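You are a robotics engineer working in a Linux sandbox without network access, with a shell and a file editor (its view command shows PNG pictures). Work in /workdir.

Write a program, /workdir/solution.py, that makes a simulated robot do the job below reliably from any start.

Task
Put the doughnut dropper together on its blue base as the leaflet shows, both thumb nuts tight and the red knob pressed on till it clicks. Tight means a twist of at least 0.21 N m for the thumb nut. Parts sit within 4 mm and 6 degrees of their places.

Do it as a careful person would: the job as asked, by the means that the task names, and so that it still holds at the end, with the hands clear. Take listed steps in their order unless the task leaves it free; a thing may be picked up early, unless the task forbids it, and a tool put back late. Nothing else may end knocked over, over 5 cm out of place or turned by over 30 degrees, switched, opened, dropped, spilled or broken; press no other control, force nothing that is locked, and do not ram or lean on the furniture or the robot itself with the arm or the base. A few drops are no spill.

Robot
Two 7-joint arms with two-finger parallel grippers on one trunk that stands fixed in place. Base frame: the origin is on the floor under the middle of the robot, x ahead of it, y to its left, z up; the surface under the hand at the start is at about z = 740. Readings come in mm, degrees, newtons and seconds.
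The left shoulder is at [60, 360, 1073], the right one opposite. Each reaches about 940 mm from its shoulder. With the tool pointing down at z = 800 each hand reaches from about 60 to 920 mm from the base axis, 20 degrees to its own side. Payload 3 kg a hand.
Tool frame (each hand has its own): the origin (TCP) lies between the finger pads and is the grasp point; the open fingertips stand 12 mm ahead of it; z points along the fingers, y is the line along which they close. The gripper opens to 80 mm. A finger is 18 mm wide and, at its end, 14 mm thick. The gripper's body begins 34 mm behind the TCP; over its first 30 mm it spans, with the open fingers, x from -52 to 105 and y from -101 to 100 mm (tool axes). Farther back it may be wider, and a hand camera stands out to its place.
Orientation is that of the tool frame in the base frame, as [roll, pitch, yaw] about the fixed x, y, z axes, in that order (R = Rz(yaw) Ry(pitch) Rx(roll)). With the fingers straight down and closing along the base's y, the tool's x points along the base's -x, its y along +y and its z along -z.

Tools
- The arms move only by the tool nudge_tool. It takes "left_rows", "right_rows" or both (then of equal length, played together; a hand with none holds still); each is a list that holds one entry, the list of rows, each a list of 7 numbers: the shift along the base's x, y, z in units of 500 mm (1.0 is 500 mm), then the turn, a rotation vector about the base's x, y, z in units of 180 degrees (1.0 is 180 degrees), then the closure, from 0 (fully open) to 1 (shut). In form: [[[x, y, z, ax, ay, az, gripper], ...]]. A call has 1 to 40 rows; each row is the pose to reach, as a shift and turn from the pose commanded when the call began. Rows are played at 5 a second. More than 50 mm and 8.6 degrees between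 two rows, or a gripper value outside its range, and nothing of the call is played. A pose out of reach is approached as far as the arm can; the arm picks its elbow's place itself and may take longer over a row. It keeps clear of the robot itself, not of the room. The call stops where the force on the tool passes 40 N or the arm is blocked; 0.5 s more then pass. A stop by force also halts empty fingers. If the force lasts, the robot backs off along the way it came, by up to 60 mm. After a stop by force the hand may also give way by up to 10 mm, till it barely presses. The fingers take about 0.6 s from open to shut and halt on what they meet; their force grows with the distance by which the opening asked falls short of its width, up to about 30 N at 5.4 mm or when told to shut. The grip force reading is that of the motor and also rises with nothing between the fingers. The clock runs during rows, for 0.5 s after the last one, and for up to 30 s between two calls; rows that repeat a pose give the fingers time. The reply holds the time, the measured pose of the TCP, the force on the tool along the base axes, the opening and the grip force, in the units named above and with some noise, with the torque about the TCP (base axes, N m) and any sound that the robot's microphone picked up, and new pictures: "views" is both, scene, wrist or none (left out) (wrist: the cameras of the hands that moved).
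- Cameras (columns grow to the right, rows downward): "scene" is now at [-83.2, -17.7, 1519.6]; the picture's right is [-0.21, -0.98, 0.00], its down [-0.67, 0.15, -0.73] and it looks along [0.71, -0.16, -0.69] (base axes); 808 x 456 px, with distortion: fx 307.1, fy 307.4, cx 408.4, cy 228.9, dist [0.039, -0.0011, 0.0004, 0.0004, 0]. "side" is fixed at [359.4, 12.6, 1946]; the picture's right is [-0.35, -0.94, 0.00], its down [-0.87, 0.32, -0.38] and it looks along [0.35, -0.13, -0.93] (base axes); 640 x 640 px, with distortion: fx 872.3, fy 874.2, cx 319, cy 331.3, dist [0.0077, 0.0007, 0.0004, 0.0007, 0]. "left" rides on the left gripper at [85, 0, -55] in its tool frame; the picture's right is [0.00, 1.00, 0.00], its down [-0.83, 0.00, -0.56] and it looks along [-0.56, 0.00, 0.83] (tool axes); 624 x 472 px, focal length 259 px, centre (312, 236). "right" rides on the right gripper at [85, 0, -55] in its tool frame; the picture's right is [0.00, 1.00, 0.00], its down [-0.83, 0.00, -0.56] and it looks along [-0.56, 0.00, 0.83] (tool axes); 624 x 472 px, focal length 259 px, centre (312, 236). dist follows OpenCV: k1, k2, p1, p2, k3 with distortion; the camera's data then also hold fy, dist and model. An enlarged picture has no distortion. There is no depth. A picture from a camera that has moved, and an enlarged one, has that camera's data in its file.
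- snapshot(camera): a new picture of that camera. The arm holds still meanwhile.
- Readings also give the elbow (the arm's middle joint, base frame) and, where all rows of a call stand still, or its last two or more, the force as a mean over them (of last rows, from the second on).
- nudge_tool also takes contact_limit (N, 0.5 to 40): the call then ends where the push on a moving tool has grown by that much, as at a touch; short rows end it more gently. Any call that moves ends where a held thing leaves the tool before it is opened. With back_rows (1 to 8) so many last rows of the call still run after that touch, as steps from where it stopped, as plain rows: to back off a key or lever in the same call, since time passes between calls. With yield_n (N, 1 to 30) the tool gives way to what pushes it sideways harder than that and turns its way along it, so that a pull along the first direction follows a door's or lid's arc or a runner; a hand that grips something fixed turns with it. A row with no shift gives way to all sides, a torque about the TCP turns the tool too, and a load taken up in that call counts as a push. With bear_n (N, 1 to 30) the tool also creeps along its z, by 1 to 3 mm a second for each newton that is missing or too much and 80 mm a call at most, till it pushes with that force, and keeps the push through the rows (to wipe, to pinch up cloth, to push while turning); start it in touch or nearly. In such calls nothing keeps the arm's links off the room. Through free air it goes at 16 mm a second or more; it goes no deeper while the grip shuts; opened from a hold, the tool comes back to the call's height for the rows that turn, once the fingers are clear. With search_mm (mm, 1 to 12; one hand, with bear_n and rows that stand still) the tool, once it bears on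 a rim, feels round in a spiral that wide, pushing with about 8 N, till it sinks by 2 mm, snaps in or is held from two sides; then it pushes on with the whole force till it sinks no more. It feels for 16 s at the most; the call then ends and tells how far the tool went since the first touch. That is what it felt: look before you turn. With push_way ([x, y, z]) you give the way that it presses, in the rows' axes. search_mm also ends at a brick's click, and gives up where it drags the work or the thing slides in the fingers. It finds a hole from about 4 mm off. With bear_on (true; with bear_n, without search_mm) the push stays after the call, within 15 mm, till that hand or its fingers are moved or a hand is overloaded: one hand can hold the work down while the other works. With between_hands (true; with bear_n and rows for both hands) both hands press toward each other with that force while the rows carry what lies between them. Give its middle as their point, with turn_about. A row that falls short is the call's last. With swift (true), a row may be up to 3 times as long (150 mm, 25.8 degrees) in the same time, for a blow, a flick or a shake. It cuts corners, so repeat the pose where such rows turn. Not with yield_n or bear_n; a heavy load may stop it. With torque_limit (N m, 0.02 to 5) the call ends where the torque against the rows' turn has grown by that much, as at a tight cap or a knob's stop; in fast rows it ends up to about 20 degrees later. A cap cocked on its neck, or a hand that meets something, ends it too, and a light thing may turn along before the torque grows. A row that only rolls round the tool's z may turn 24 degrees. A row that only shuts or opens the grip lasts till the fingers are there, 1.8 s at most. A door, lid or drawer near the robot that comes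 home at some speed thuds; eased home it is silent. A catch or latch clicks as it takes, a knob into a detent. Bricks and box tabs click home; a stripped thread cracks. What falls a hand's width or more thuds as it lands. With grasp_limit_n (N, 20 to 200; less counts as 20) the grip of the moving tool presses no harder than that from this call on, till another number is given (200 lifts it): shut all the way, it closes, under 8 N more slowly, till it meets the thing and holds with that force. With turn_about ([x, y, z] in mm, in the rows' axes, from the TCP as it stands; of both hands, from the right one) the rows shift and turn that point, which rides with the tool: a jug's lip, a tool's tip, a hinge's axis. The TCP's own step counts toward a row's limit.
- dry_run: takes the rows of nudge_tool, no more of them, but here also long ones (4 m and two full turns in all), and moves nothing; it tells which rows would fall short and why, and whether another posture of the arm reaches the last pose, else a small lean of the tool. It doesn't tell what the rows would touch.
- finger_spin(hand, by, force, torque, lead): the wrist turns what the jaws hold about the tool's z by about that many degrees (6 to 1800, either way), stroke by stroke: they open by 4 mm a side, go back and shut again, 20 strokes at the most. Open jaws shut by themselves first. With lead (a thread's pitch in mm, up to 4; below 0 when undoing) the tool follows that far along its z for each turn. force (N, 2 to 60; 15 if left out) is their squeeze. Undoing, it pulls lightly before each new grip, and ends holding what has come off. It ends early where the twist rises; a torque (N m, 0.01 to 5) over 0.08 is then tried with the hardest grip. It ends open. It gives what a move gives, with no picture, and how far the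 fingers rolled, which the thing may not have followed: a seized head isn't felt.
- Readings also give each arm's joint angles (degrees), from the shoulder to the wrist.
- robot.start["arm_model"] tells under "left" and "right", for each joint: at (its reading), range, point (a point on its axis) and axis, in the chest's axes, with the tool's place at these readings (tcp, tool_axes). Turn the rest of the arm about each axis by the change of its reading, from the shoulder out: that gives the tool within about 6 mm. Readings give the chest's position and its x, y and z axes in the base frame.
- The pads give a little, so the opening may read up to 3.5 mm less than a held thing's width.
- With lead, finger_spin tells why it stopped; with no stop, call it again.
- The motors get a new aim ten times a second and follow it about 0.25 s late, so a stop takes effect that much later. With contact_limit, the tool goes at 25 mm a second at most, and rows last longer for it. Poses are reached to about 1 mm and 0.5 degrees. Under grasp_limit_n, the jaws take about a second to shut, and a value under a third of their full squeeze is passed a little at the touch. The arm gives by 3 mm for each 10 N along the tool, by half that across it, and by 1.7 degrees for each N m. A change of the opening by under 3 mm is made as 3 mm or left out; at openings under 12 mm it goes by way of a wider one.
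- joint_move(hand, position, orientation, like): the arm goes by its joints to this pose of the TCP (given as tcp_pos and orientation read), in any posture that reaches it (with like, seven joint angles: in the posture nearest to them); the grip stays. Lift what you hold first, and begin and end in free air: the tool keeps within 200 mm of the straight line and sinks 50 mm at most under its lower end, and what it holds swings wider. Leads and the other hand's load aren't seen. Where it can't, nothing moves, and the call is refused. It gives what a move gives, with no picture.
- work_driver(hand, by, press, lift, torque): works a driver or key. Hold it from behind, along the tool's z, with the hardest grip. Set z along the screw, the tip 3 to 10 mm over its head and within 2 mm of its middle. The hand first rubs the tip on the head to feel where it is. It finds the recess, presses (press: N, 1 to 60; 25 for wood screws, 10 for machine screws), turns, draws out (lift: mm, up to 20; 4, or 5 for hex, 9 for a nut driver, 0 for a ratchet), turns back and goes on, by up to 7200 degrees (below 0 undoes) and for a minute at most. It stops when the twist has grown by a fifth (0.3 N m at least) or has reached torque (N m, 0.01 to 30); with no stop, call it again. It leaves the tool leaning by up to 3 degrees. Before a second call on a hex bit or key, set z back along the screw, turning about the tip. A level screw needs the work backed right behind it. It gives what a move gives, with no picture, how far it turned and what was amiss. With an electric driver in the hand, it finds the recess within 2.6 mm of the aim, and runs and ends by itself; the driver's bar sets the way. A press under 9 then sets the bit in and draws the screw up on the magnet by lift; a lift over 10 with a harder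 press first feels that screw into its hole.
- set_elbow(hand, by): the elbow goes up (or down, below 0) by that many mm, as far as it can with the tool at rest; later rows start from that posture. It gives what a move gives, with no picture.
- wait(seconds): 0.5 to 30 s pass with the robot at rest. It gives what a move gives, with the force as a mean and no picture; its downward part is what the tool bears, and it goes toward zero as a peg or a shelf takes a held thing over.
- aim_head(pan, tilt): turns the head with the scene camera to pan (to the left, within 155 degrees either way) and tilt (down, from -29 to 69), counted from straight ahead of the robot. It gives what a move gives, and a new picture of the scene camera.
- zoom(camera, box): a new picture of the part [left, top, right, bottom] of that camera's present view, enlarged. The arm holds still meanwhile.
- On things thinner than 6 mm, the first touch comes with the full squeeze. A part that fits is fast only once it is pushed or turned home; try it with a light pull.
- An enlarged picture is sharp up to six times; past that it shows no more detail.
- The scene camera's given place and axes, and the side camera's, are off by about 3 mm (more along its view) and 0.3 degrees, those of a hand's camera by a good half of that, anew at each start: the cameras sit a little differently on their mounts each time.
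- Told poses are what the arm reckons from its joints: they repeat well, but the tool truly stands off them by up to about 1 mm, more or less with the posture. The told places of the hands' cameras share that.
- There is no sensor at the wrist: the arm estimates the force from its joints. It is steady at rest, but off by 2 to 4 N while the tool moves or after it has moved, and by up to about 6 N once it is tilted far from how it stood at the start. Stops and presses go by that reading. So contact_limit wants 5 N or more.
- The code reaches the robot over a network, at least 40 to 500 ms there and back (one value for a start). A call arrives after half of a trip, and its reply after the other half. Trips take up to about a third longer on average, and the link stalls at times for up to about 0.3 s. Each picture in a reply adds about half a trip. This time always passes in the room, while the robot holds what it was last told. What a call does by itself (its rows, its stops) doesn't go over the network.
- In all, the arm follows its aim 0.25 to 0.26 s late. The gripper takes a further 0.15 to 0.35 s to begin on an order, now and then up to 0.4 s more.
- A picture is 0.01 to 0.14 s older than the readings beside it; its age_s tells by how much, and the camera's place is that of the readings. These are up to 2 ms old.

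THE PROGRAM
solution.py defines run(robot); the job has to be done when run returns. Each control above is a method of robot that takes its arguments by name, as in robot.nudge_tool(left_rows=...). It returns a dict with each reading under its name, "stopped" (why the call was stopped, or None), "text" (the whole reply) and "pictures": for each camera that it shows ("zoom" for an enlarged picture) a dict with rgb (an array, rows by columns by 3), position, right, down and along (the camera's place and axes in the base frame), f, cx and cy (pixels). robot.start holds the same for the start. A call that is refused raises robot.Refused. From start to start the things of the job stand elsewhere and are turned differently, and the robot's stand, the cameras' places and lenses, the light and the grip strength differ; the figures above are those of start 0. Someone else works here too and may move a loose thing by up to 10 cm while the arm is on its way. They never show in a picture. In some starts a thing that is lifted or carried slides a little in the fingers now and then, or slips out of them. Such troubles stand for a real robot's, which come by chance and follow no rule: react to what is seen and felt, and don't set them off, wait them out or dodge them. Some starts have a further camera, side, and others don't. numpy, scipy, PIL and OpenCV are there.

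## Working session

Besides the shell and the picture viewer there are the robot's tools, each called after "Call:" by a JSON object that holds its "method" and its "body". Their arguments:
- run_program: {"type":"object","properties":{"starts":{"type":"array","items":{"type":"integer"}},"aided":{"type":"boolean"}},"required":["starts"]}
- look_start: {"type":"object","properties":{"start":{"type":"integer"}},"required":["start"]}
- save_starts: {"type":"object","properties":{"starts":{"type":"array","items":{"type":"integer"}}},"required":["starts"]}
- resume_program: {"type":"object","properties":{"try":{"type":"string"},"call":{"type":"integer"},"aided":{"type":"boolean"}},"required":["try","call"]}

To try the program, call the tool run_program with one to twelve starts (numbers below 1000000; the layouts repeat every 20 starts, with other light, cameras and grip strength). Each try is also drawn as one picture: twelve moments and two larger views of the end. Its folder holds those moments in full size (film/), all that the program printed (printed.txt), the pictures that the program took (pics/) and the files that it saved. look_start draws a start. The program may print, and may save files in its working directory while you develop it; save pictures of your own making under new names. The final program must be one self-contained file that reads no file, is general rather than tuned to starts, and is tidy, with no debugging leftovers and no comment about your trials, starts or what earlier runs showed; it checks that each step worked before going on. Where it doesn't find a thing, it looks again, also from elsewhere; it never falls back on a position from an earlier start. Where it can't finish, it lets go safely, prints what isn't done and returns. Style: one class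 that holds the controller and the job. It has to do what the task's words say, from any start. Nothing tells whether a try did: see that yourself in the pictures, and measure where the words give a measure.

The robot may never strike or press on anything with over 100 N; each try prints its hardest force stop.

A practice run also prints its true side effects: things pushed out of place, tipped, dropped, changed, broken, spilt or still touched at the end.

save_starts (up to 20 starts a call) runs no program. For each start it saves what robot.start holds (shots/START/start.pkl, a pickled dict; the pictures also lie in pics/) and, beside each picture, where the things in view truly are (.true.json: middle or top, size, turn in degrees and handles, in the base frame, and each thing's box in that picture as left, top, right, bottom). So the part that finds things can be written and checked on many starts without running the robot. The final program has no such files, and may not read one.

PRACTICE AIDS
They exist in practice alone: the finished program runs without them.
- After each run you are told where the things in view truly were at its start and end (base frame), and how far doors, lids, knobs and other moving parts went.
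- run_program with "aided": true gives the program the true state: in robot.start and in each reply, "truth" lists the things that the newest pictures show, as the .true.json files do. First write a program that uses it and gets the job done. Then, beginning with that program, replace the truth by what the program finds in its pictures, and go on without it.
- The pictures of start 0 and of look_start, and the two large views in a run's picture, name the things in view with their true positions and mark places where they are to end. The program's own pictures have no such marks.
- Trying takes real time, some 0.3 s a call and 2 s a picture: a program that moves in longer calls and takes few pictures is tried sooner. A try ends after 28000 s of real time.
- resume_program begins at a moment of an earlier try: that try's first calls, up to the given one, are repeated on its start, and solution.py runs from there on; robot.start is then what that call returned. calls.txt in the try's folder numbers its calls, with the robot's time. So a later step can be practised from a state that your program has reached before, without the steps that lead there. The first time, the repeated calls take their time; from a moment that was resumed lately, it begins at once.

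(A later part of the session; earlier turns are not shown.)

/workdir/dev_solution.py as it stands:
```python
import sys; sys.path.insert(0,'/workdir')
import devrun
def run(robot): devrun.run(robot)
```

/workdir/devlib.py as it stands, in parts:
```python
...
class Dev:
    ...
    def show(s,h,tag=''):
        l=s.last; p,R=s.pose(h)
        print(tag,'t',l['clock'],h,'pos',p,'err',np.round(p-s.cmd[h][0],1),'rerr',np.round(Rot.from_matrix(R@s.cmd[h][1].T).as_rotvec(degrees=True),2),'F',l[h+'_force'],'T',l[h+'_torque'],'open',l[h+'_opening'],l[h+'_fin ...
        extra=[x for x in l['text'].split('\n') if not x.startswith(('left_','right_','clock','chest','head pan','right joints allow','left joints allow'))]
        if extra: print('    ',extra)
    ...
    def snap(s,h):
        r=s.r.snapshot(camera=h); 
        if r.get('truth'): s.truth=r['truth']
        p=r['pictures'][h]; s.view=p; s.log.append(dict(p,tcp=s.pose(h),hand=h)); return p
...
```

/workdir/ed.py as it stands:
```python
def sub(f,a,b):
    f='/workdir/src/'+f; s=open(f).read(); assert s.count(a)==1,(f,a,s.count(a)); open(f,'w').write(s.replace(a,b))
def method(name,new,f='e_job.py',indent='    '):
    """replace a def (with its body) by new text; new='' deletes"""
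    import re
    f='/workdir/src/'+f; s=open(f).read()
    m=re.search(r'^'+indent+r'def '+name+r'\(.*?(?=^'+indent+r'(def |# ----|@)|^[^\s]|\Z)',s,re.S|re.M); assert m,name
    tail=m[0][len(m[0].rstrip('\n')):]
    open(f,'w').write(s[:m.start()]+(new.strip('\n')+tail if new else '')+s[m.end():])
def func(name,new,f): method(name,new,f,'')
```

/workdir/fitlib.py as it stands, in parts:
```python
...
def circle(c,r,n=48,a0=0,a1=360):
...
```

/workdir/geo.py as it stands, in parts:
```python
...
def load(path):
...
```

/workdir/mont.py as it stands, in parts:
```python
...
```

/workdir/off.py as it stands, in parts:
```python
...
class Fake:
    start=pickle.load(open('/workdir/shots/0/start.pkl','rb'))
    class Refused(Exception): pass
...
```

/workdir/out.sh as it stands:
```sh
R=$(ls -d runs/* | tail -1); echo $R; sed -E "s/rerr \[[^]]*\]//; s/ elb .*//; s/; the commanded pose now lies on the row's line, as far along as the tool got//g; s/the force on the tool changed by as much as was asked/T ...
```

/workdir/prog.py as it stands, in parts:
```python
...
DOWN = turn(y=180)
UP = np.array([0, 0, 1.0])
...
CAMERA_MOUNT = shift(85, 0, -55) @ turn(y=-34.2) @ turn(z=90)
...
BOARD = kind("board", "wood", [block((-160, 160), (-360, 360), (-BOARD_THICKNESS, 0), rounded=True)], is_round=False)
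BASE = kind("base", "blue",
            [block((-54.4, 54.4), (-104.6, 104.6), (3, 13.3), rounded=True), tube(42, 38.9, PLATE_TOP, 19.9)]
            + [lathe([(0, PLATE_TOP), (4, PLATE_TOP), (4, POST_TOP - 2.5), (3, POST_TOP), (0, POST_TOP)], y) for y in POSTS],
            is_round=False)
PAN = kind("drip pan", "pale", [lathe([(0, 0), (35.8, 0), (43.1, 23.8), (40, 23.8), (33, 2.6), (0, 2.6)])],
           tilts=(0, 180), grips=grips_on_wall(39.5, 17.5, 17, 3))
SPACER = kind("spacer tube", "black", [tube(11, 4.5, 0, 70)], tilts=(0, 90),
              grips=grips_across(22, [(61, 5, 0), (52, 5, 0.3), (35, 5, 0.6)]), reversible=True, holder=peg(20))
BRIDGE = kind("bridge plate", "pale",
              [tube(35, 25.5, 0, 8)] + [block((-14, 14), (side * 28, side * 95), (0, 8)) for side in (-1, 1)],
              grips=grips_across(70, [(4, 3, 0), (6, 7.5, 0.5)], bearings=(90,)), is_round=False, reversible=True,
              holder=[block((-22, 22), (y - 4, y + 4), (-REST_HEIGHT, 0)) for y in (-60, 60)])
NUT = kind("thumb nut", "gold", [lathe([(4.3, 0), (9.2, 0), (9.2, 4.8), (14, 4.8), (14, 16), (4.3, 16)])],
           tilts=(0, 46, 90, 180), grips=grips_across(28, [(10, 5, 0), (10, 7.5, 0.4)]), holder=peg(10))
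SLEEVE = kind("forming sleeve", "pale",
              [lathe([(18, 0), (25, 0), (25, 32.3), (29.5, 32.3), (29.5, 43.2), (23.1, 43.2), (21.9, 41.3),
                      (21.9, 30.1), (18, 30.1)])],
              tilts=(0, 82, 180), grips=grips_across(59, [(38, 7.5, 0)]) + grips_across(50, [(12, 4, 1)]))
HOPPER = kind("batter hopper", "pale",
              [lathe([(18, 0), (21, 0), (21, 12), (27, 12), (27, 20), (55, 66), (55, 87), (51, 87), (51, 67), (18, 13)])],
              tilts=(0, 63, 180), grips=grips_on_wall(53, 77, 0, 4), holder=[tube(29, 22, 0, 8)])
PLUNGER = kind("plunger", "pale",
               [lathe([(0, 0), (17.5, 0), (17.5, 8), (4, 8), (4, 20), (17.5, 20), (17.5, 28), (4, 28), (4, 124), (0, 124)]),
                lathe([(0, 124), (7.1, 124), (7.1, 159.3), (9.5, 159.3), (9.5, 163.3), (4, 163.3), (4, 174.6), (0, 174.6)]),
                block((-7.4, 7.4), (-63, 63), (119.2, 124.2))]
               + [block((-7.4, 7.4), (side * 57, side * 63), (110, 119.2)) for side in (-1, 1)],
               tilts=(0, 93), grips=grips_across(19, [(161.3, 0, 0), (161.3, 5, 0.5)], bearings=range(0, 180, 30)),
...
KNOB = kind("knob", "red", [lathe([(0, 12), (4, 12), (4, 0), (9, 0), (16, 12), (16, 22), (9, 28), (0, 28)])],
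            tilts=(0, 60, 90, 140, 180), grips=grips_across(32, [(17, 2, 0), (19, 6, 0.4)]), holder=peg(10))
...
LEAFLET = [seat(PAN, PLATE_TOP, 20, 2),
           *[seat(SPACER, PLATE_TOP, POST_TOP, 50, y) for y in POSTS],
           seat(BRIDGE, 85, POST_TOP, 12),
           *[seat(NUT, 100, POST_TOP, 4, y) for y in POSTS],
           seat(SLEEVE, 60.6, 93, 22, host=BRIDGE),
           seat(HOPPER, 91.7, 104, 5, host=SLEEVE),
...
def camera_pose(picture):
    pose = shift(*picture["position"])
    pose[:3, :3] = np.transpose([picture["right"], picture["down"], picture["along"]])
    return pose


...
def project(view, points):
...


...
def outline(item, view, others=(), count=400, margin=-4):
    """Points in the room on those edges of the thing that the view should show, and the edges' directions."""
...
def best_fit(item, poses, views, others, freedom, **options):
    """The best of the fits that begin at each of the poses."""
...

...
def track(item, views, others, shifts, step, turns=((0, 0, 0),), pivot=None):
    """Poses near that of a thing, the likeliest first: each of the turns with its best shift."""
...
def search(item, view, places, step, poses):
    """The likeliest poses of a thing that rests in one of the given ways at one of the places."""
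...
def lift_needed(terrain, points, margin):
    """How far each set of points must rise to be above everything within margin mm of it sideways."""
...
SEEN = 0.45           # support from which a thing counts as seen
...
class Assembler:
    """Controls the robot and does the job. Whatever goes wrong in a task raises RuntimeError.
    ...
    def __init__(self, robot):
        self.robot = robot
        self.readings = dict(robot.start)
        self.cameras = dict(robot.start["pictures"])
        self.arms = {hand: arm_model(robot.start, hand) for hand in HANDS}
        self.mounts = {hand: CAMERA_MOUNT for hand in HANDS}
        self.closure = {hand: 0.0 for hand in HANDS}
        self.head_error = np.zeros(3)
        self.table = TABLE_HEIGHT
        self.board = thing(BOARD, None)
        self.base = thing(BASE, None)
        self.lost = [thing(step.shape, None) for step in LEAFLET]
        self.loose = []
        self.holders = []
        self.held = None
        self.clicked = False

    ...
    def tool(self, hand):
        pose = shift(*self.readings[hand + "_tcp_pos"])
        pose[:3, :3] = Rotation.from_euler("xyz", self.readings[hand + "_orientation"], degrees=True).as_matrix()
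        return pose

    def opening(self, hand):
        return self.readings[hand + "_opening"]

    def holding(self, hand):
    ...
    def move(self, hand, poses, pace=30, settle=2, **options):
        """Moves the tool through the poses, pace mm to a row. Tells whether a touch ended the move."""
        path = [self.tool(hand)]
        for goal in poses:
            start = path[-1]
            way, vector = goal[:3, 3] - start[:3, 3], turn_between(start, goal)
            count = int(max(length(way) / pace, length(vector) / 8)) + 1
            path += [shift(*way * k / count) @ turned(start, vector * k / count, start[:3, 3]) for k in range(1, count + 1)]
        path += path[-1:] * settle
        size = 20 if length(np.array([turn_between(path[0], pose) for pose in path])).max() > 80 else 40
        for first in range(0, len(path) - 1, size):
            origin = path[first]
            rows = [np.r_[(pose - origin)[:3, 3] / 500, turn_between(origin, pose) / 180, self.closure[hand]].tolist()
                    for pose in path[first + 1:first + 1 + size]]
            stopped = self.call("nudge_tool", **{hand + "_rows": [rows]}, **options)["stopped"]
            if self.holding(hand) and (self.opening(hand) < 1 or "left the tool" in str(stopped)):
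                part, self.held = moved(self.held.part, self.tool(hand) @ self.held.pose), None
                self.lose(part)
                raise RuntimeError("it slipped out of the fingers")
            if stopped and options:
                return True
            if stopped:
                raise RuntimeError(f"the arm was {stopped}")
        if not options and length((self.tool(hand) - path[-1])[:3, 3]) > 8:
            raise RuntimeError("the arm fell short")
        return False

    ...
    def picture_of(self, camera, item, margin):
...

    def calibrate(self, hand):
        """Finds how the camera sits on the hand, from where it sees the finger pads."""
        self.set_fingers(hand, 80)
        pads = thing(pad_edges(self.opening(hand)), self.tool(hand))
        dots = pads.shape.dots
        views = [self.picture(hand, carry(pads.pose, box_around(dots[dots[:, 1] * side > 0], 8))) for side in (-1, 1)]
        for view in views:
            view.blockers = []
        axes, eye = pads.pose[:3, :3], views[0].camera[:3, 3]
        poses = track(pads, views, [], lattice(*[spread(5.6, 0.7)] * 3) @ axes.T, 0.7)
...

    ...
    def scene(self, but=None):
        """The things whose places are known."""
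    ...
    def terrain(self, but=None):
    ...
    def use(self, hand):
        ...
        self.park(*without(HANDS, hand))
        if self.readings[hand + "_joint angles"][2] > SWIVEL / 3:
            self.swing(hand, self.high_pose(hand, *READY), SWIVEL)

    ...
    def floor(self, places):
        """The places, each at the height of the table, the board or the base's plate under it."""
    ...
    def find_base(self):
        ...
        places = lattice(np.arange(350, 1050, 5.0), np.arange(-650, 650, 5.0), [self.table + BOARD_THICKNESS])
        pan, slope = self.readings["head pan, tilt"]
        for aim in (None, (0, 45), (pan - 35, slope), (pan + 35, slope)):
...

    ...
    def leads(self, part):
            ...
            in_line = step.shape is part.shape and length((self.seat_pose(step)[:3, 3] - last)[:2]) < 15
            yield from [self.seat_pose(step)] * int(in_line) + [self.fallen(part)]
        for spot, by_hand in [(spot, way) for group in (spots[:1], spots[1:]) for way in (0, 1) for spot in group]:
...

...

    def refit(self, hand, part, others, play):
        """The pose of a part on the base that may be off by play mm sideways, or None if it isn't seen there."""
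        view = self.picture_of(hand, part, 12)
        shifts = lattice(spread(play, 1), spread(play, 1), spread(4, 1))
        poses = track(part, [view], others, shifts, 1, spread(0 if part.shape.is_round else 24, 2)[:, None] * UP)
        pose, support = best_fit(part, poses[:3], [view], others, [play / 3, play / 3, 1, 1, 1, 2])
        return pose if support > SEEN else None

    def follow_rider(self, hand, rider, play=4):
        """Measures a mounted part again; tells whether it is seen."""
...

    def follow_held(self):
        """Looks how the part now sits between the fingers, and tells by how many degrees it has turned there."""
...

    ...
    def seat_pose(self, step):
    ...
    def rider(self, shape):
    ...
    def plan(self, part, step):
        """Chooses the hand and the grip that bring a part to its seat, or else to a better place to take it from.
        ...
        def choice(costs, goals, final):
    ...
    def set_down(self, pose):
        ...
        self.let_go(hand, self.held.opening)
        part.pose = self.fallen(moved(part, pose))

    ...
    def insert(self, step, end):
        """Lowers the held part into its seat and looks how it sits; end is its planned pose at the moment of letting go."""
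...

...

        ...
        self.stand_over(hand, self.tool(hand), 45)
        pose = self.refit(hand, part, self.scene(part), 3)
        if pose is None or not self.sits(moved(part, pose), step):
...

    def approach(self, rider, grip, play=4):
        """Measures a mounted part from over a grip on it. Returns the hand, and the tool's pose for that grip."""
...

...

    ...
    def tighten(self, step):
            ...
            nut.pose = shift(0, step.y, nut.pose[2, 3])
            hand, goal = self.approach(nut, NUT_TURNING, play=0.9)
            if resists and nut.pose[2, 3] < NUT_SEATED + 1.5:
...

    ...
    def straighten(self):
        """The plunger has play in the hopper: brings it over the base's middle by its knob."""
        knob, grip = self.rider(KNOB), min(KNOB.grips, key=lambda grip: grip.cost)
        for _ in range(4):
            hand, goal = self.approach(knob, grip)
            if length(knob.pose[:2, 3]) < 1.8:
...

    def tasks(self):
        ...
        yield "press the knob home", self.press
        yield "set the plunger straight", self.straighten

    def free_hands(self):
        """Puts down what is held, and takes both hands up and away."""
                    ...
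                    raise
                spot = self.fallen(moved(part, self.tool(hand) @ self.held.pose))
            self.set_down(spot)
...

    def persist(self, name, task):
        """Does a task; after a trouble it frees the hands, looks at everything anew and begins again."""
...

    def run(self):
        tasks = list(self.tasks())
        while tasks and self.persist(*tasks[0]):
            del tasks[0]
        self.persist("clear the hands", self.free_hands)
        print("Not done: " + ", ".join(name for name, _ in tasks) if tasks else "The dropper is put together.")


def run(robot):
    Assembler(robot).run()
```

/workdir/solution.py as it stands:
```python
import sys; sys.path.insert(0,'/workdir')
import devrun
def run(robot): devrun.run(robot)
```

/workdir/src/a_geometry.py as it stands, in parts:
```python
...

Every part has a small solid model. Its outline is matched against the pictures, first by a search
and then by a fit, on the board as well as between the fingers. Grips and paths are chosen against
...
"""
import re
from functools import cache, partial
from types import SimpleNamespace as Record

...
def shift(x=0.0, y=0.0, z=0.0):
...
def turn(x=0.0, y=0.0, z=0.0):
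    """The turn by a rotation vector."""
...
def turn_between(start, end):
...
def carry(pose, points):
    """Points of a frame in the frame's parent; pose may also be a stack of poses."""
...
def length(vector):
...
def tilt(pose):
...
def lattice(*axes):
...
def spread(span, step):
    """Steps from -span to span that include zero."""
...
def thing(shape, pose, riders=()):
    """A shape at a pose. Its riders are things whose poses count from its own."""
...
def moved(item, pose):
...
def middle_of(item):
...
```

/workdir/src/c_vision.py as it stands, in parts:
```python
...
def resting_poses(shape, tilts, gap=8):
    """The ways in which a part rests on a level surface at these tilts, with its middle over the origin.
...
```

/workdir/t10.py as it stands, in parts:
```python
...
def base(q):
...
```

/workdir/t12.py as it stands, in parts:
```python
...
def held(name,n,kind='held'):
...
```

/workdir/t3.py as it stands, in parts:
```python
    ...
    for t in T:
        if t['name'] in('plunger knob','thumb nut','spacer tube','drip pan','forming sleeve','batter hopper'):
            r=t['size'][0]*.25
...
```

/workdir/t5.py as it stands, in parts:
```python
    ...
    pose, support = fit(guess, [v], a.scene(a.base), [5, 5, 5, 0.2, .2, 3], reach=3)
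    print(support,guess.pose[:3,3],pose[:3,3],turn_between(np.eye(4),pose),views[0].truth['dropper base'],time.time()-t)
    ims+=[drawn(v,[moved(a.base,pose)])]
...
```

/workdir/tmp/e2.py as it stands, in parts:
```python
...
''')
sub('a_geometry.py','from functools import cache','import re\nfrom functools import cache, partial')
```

```bash
cd /workdir && cat > tmp/e3.py <<'E'
import sys,re; sys.path.insert(0,'/workdir')
from ed import *
J='e_job.py'
sub(J,'''        part.pose = self.fallen(moved(part, pose))''','''        part.pose = self.fallen(part, pose)''')
sub(J,'''spot = self.fallen(moved(part, self.tool(hand) @ self.held.pose))''','''spot = self.fallen(part, self.tool(hand) @ self.held.pose)''')
sub(J,'''[self.fallen(part)]''','''[self.fallen(part, part.pose)]''')
method('fallen','''
    def fallen(self, part, pose):
        """Where a part comes to when it falls straight down from a pose."""
        return shift(z=min(lift_needed(self.terrain(part), carry(pose, part.shape.dots), 1), 0)) @ pose
''')
method('refit','''
    def refit(self, hand, part, others, play):
        """The pose of a part on the base that may be off by play mm along each axis, or None if it isn't seen there."""
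        view = self.picture_of(hand, part, 12)
        shifts = lattice(*[spread(span, 1) for span in play])
        poses = track(part, [view], others, shifts, 1, spread(0 if part.shape.is_round else 24, 2)[:, None] * UP)
        pose, support = best_fit(part, poses[:3], [view], others, [*np.divide(play, 3), 1, 1, 2])
        return pose if support > SEEN else None
''')
sub(J,"def follow_rider(self, hand, rider, play=4):","def follow_rider(self, hand, rider, play=(5, 5, 0.9)):")
sub(J,"def approach(self, rider, grip, play=4):","def approach(self, rider, grip, play=(5, 5, 0.9)):")
sub(J,"self.scene(part), 3)","self.scene(part), (3, 3, 3))")
sub(J,"play=0.9)","(0.9, 0.9, 4))")
sub(J,'''        knob, grip = self.rider(KNOB), min(KNOB.grips, key=lambda grip: grip.cost)
        for _ in range(4):
''','''        knob, grip = self.rider(KNOB), min(KNOB.grips, key=lambda grip: tilt(grip.pose @ DOWN))
        for _ in range(4):
            knob.pose[2, 3] = LEAFLET[-1].height
''')
sub(J,'''        yield "set the plunger straight", self.straighten
''','''        yield "set the plunger straight", self.straighten
        yield "clear the hands", self.free_hands
''')
method('run','''
    def run(self):
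        tasks = list(self.tasks())
        while tasks and self.persist(*tasks[0]):
            del tasks[0]
        if tasks:
            with suppress(RuntimeError):
                self.free_hands()
        print("Not done: " + ", ".join(name for name, _ in tasks) if tasks else "The dropper is put together.")
''')
sub('a_geometry.py','import re\n','import re\nfrom contextlib import suppress\n')
E
python3 tmp/e3.py; bash build.sh
cat > devrun.py <<'E'
"""dev wrapper: logs calls, fits, truth; saves states for resuming; can inject drops"""
import sys,time,pickle,traceback,os,json,re
import numpy as np, cv2
import prog
from prog import *
np.set_printoptions(precision=1,suppress=True,linewidth=200)
TN={'base':'dropper base','drip pan':'drip pan','spacer tube':'spacer tube','bridge plate':'bridge plate','thumb nut':'thumb nut','forming sleeve':'forming sleeve','batter hopper':'batter hopper','plunger':'dropper plunger','knob':'plunger knob'}
SH={s.name:s for s in (BOARD,BASE,PAN,SPACER,BRIDGE,NUT,SLEEVE,HOPPER,PLUNGER,KNOB)}
def drawn(view,things,others=(),col=(0,255,0),text=None,im=None):
    if im is None: im=np.ascontiguousarray(view.rgb[...,::-1].astype(np.uint8))
    for t in things:
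        P,_=outline(t,view,[o for o in list(others)+list(view.blockers) if o is not t])
        for u in project(view,P): cv2.circle(im,tuple(np.round((u-.5)*16).astype(int)),13,col,-1,cv2.LINE_AA,4)
    if text: cv2.putText(im,text,(4,14),0,.5,(0,255,255))
    return im
def dump_thing(t): return (getattr(t.shape,'name',None) or next(('H'+k for k,s in SH.items() if s.holder is t.shape),None),t.pose,[dump_thing(r) for r in t.riders],{k:v for k,v in vars(t).items() if k not in('shape','pose','riders')})
def load_thing(d):
    t=thing(SH[d[0]] if d[0] in SH else SH[d[0][1:]].holder,d[1],[load_thing(r) for r in d[2]]); vars(t).update(d[3]); return t
LISTS=('loose','holders','lost')
def dump_state(a):
    d={}
    for k,v in vars(a).items():
        if k in('robot','held') or callable(v): continue
        if k in('board','base'): d[k]=dump_thing(v)
        elif k in LISTS: d[k]=[dump_thing(t) for t in v]
        elif k=='readings': d[k]={x:y for x,y in v.items() if x not in('pictures','truth')}
        else: d[k]=v
    return d
def load_state(a,d):
    a.lost=[]
    for k,v in d.items():
        setattr(a,k,load_thing(v) if k in('board','base') else [load_thing(t) for t in v] if k in LISTS else v)
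    a.lost+=[p for p in a.loose if p.pose is None]; a.loose=[p for p in a.loose if p.pose is not None]
    a.held=None
def run(robot,resume=None,action=None,drops=(),skip=None,upto=None):
    """drops: dicts name, frac (of the carry), optional tilt (deg), nth (which carry of that name)"""
    f=open('out.txt','w',buffering=1); os.makedirs('dbg',exist_ok=True)
    S=Record(n=0,truth={},prev={},depth=0,t0=time.time(),a=None,views=0,quiet=False,stack=[],drops=[dict(d) for d in drops],task=0)
    def log(*x): print(f'[{S.n}]'+' '*S.depth,*x,file=f)
    class Proxy:
        start=robot.start; Refused=robot.Refused
        def __getattr__(s,name):
            def g(inject=True,**k):
                h='left' if 'left_rows' in k or k.get('hand')=='left' else 'right'
                a=S.a
                if inject and name=='nudge_tool' and a.holding(h) and S.stack[-1:]==['bring'] and len(k[h+'_rows'][0])>6:
                    d=next((d for d in S.drops if d['name'] in a.held.part.shape.name),None)
                    if d:
                        S.drops.remove(d)
                        if d.get('frac') is not None:
                            rows=k[h+'_rows'][0]; n=max(1,int(d['frac']*len(rows))); op=1-min(80,a.opening(h)+16)/80
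                            log('INJECT drop',d)
                            if d.get('tilt'):
                                a.readings.update(g(False,**{h+'_rows':[rows[:n]]}))
                                t=a.tool(h); v=t[:3,1]*d['tilt']; m=int(abs(d['tilt'])/8)+1; up=d.get('up',40)
                                rr=[[0,0,up/500*i/m,*(v*i/m/180),rows[0][6]] for i in range(1,m+1)]
                                g(False,**{h+'_rows':[rr+[rr[-1]]+[rr[-1][:6]+[op]]*4]})
                            else:
                                rows=rows+[rows[-1]]*4
                                g(False,**{h+'_rows':[(rows[:n]+[r[:6]+[op] for r in rows[n:n+4]])[-40:]]})
                            return g(False,**{h+'_rows':[[[0,0,0.02,0,0,0,op]]*2+[[0,0,0.02,0,0,0,1]]*3]})
                S.n+=1; r=getattr(robot,name)(**k)
                extra=[x for x in r['text'].split('\n') if not x.startswith(('left_','right_','clock','chest','head pan','right joints allow','left joints allow'))]
                if name not in('zoom','snapshot') and h+'_tcp_pos' in r:
                    ex=' | '.join(extra).replace('the force on the tool changed by as much as was asked','TOUCH').replace("; the commanded pose now lies on the row's line, as far along as the tool got",'')
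                    log('   .',name[:11],h[0],len(k[h+'_rows'][0]) if h+'_rows' in k else '',{x:y for x,y in k.items() if 'rows' not in x and x not in('hand','position','orientation','like')} or '','t',r['clock'],np.array(r[h+'_tcp_pos']),'o',r[h+'_opening'],'F',r[h+'_force'],'q',np.round(r[h+'_joint angles']).astype(int),'elb',np.round(r[h+'_elbow']).astype(int),ex)
                if r.get('truth'):
                    T={}
                    for t in r['truth']: T.setdefault(t['name'],[]).append(t)
                    S.truth=T
                    for n,ts in T.items():
                        for t in ts:
                            old=S.prev.get(n,[])
                            if old and len(old)>=len(ts) and min(np.linalg.norm(np.subtract(t['centre'],o['centre'])) for o in old)>3 and not(S.a.held and TN[S.a.held.part.shape.name]==n): log('   TRUTH moved',n,t['centre'],'yaw',t['yaw'],'tilt',t['tilt'])
                        if len(ts)>=len(S.prev.get(n,[])): S.prev[n]=ts
                return r
            return g
    ofit=prog.fit; oview=prog.make_view; obest=prog.best_fit
    def mview(p,c,b=()):
        v=oview(p,c,b); v.n=S.n; v.ims=[]
        pickle.dump(dict(rgb=cv2.imencode('.png',p['rgb'])[1],f=p['f'],cx=p['cx'],cy=p['cy'],camera=c,truth=S.truth,state={k:x for k,x in dump_state(S.a).items() if k not in('cameras','arms')},held=S.a.held and (S.a.held.hand,S.a.held.part.shape.name,S.a.held.pose),blockers=[x.pose for x in b],stack=list(S.stack)),open(f'dbg/{S.n:03d}.pkl','wb'))
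        cv2.imwrite(f'dbg/{S.n:03d}.jpg',p['rgb'][...,::-1])
        return v
    def report(item,views,others,pose,sup):
        name=getattr(item.shape,'name','pads'); m=carry(pose,item.shape.middle) if pose is not None else np.zeros(3)
        ts=S.truth.get(TN.get(name),[]); e=''
        if ts:
            t=min(ts,key=lambda t:np.linalg.norm(m-t['centre'])); e=f"err {m-t['centre']} ttilt {t['tilt']}"
        if pose is None: return log('   fit',name,'none')
        log('   fit',name,[v.n for v in views],'sup',round(sup,2),m,'tilt',round(float(tilt(pose)),1),'d',m-middle_of(item) if item.pose is not None else '',e)
        for v in views:
            im=drawn(v,[moved(item,pose)],others,(0,255,0) if sup>SEEN else (0,0,255),None if v.ims else f'{v.n} {name} {round(sup,2)}',v.ims[0] if v.ims else None); v.ims[:]=[im]; cv2.imwrite(f'dbg/{v.n:03d}.jpg',im)
    def lfit(item,views,others,*a,**k):
        pose,sup=ofit(item,views,others,*a,**k)
        if sys._getframe(1).f_code.co_name in('line_up','measure'): report(item,views,others,pose,sup)
        return pose,sup
    def lbest(item,poses,views,others,*a,**k):
        pose,sup=obest(item,poses,views,others,*a,**k)
        if sys._getframe(1).f_code.co_name!='measure': report(item,views,others,pose,sup)
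        return pose,sup
    prog.fit=lfit; prog.make_view=mview; prog.best_fit=lbest
    if resume:
        d=pickle.load(open(resume,'rb')); Proxy.start=dict(pickle.load(open('/workdir/shots/0/start.pkl','rb'))); S.n=d.pop('n'); skip=d.pop('task',skip) if skip is None else skip; d.pop('task',0)
    class Dev(Assembler):
        def tasks(self): return list(Assembler.tasks(self))[skip:upto]
    def wrap(name):
        o=getattr(Assembler,name)
        def g(a,*x,**k):
            if name=='persist': S.task+=1
            if name in('persist','survey','mount') and not a.held: pickle.dump(dict(dump_state(a),n=S.n,task=(skip or 0)+S.task-1),open(f'dbg/state{S.n:03d}.st','wb'))
            if name not in('persist',): log(name,*[getattr(getattr(y,'shape',None),'name','') if not isinstance(y,str) else y for y in x[:1]],f'(real {time.time()-S.t0:.0f}s)')
            S.depth+=1; S.stack.append(name)
            before=a.held and a.held.pose
            try: r=o(a,*x,**k)
            except RuntimeError as e:
                if not hasattr(e,'seen'): e.seen=1; log('TROUBLE',e)
                raise
            finally: S.depth-=1; S.stack.pop()
            if name=='plan':
                t0,t1=r.start@r.grip.pose,r.end@r.grip.pose; ang=lambda t:(round(float(np.degrees(np.arctan2(t[1,1],t[0,1])))-90),round(float(tilt(t@DOWN))))
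                log('  ->',r.hand,'final' if r.final else f'STAGE tilt {tilt(r.end):.0f}','cost',round(r.cost,2),'yaw/lean',ang(t0),ang(t1),t0[:3,3],t1[:3,3])
            if name=='follow_held' and (r>3 or length((a.held.pose-before)[:3,3])>2.5): log('  -> held change',(a.held.pose-before)[:3,3],turn_between(before,a.held.pose))
            if name=='calibrate': log('  ->',np.round((a.mounts[x[0]]-CAMERA_MOUNT)[:3,3],2).tolist())
            if name=='inspect': log('  -> inspect',r)
            if name=='approach': log('  -> rider',x[0].pose[:3,3])
            return r
        setattr(Dev,name,g)
    for n in 'persist calibrate survey measure_base mount plan take bring insert set_down tighten follow_held press prepare free_hands inspect straighten approach'.split():
        if hasattr(Assembler,n): wrap(n)
    a=S.a=Dev(Proxy())
    if resume: load_state(a,d)
    try:
        if action: action(a,log)
        else: a.run()
        log('END real',round(time.time()-S.t0))
    except Exception: log('CRASH',traceback.format_exc()); print('CRASH')
    finally: prog.fit=ofit; prog.make_view=oview; prog.best_fit=obest
def start_number(): return int(re.search(r'start(\d+)',os.getcwd())[1])
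E
cat > lg.sh <<'E'
# usage: lg.sh run [from [to]] [all]
f=$(ls -d /workdir/runs/$1*/ | head -1)out.txt
awk -v a=${2:-0} -v b=${3:-99999} '{n=substr($1,2)+0; if($1!~/^\[/ || (n>=a&&n<=b)) print}' $f | if [ -z "$4" ]; then grep -vE "^\[[0-9]+\] +\. ((nudge_tool|joint_move) .*\] $)|^\[[0-9]+\] +(plan|follow_held|take|insert|bring|approach) "; else cat; fi | sed -E 's/ elb \[[^]]*\]//; s/ +/ /g; s/\[ /[/g' | cut -c1-200
E
cat bench.py | head -40; cat runs/019_start15/out.txt | grep -n "TROUBLE\|survey\|TRUTH" | head; ls runs/019_start15/dbg | head -30
```

```text
"""replays saved close views: held / take / base / check"""
import re,sys,glob
from off import *
from multiprocessing import Pool
def cases(pat):
    for d in sorted(glob.glob(f'runs/{pat}*')):
        last=None; seen=set()
        for l in open(d+'/out.txt'):
            m=re.match(r'\[(\d+)\] *(take|follow_held|insert|check|survey|measure_base|tighten|calibrate|mount|locate|inspect)\b',l)
            if m: last=m[2]; n0=int(m[1])
            m=re.match(r'\[(\d+)\] +fit ([a-z ]+) \[(\d+)\] sup (\S+) \[([^\]]*)\]',l)
            if m and m[3] not in seen:
                seen.add(m[3])
                k={'take':'take','follow_held':'held','check':'check'}.get(last)
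                if m[2]=='base': k='base' if last=='follow_held' and int(m[3])==n0+2 else None
                if k: yield d[5:],int(m[3]),k,m[2],np.array(m[5].split(),float)
def one(c):
    run,n,k,name,pos=c; v=ld(run,n); a=v.a; a.picture_of=lambda *x:v; out=[]
    of=prog.fit
    def lf(*x,**kw):
        r=of(*x,**kw); out.append(r); return r
    prog.fit=lf
    part=min([p for p in a.loose if p.shape.name==name and p.pose is not None],key=lambda p:length(middle_of(p)-pos),default=None)
    if v.d['held']:
        h,nm,pose=v.d['held']; hp=min([p for p in a.loose if p.shape.name==nm and p.pose is not None],key=lambda p:length(middle_of(p)-a.tool(h)[:3,3]))
        a.held=Record(hand=h,part=hp,pose=pose,opening=40); v.blockers.append(thing(hp.shape,a.tool(h)@pose))
    try:
        if k=='held': a.follow_held(); it=thing(hp.shape,a.tool(h)@a.held.pose)
        elif k=='take': a.still_there(part,v,16); it=part
        elif k=='base': a.follow_base(v.hand); it=a.base
        else: return None
    except RuntimeError: it=None
    finally: prog.fit=of
    pose,sup=max(out,key=lambda r:r[1] or 0); sh=SH[name]; m=carry(pose,sh.middle)
    ts=v.truth.get(TN[name],[]); e=min([m-t['centre'] for t in ts],key=length) if ts else np.zeros(3)
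    return run,n,k,name,sup or 0,e
def bench(*pats):
    C=[c for p in pats for c in cases(p)]
    with Pool(2) as P: R=[r for r in P.map(one,C) if r]
    for k in('take','held','base'):
10:[6]  survey (real 5s)
70:[31]   TROUBLE it slipped out of the fingers
72:[31]  survey (real 137s)
90:[34]    TROUBLE no hand can get at it or bring it on from where it is
92:[34]  survey (real 147s)
107:[35]    TROUBLE no hand can get at it or bring it on from where it is
109:[35]  survey (real 152s)
124:[36]    TROUBLE no hand can get at it or bring it on from where it is
126:[36]  survey (real 158s)
141:[37]    TROUBLE no hand can get at it or bring it on from where it is
002.jpg
002.pkl
003.jpg
003.pkl
005.jpg
005.pkl
006.jpg
006.pkl
011.jpg
011.pkl
012.jpg
012.pkl
015.jpg
015.pkl
019.jpg
019.pkl
024.jpg
024.pkl
030.jpg
030.pkl
034.jpg
034.pkl
035.jpg
035.pkl
036.jpg
036.pkl
037.jpg
037.pkl
038.jpg
038.pkl
```

```bash
cd /workdir && cat > plantest.py <<'E'
"""offline: can lying parts be brought to their seats?"""
import sys,glob
from off import *
def state(run,k):
    for f in sorted(glob.glob(f'runs/{run}/dbg/state*.st')):
        d=pickle.load(open(f,'rb'))
        if len(d['base'][2])==k and d['holders']: d.pop('n'); d.pop('task',0); a=Assembler(Fake()); load_state(a,d); return a
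rng=np.random.default_rng(int(sys.argv[1]))
for k,angle in eval(sys.argv[2]):
    step=LEAFLET[k]
    for trial in range(int(sys.argv[3])):
        a=state('019_start'+str(rng.choice([9,11,14,18,19])),k)
        part=next(p for p in a.loose if p.shape is step.shape); ter=a.terrain(part)
        while True:
            u=rng.uniform(); p=middle_of(part)*u+a.seat_pose(step)[:3,3]*(1-u)+rng.normal(0,35,3)
            pose=shift(*a.floor(p[None])[0])@turn(z=rng.uniform(0,360))@resting_poses(step.shape,[angle],1000)[0]
            if lift_needed(ter,carry(pose,step.shape.dots),1)<1: break
        part.pose=pose; out=[]; t=time.time()
        for _ in range(5):
            try: r=a.plan(part,step)
            except RuntimeError as e: out.append(str(e)); break
            t0,t1=r.start@r.grip.pose,r.end@r.grip.pose; ang=lambda t:int(round(float(tilt(t@DOWN)))*np.sign(t[2,0]+1e-9))
            out.append(f"{r.hand[0]} {'final' if r.final else 'to %d'%tilt(r.end)} c{r.cost:.1f} lean {ang(t0)},{ang(t1)} z{t1[2,3]-752:.0f}")
            if r.final: break
            part.pose=a.fallen(part,r.end)
        print(step.shape.name,angle,np.round(middle_of(thing(step.shape,pose))-a.base.pose[:3,3]).astype(int)[:2],'hd',int(np.degrees(np.arctan2(pose[1,2],pose[0,2]))),out,f'{time.time()-t:.0f}s',flush=True)
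E
export OMP_NUM_THREADS=1; (python3 plantest.py 1 "[(1,90),(8,93),(2,90),(3,0)]" 8 > tmp/p1.txt 2>&1 &) ; (python3 plantest.py 2 "[(4,46),(4,90),(4,180),(9,60),(9,90),(9,180),(6,82),(6,180),(7,63),(0,0)]" 4 > tmp/p2.txt 2>&1 &) ; cp dev_solution.py solution.py; sleep 45; cat tmp/p1.txt tmp/p2.txt
```

```text
spacer tube 90 [ 16 155] hd -88 ['no hand can get at it'] 1s
spacer tube 90 [-16 198] hd 14 ['r final c7.8 lean -20,70 z70'] 1s
spacer tube 90 [-26 140] hd -49 ['no hand can get at it'] 1s
spacer tube 90 [ 21 170] hd 70 ['no hand can get at it'] 1s
spacer tube 90 [84 -9] hd 102 ['no hand can get at it'] 1s
spacer tube 90 [ 74 -82] hd 83 ['no hand can get at it'] 1s
spacer tube 90 [97 22] hd -69 ['no hand can get at it'] 1s
spacer tube 90 [-26 -52] hd 166 ['no hand can get at it'] 1s
thumb nut 46 [-35 -82] hd -97 ['no hand can get at it'] 0s
thumb nut 46 [-91 141] hd 124 ['r final c2.0 lean 18,-30 z115'] 2s
thumb nut 46 [-22 170] hd -174 ['no hand can get at it'] 0s
thumb nut 46 [-96 161] hd -171 ['l final c3.3 lean -18,30 z117'] 1s
thumb nut 90 [-35  90] hd -26 ['no hand can get at it'] 0s
thumb nut 90 [-38 -71] hd -139 ['no hand can get at it'] 0s
thumb nut 90 [-29 147] hd -157 ['no hand can get at it'] 0s
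thumb nut 90 [-134  153] hd -8 ['r final c8.5 lean 20,-70 z112'] 1s
thumb nut 180 [-28 122] hd 146 ['no hand can get at it'] 0s
thumb nut 180 [-94 191] hd -103 ['no hand can get at it'] 0s
thumb nut 180 [-76  36] hd -148 ['no hand can get at it'] 0s
thumb nut 180 [-77 -20] hd -94 ['no hand can get at it'] 0s
knob 60 [  35 -228] hd 177 ['r final c5.0 lean -16,50 z245'] 1s
knob 60 [ -33 -225] hd 70 ['r final c4.2 lean 16,-50 z246'] 1s
knob 60 [ -13 -207] hd -97 ['r final c3.6 lean 30,-30 z247'] 1s
knob 60 [  10 -211] hd 27 ['r final c4.8 lean 16,-50 z245'] 1s
knob 90 [  57 -128] hd 170 ['no hand can get at it'] 0s
knob 90 [  58 -211] hd 155 ['r to 59 c6.7 lean -10,20 z7', 'l final c2.5 lean 30,-30 z241'] 20s
knob 90 [ -20 -169] hd -144 ['r final c7.3 lean -20,70 z240'] 1s
knob 90 [ 38 -90] hd 129 ['no hand can get at it'] 0s
knob 180 [  52 -148] hd 127 ['no hand can get at it'] 0s
knob 180 [ -12 -209] hd 57 ['no hand can get at it'] 0s
knob 180 [ 36 -70] hd 164 ['no hand can get at it'] 0s
knob 180 [ 35 -76] hd 21 ['no hand can get at it'] 0s
```

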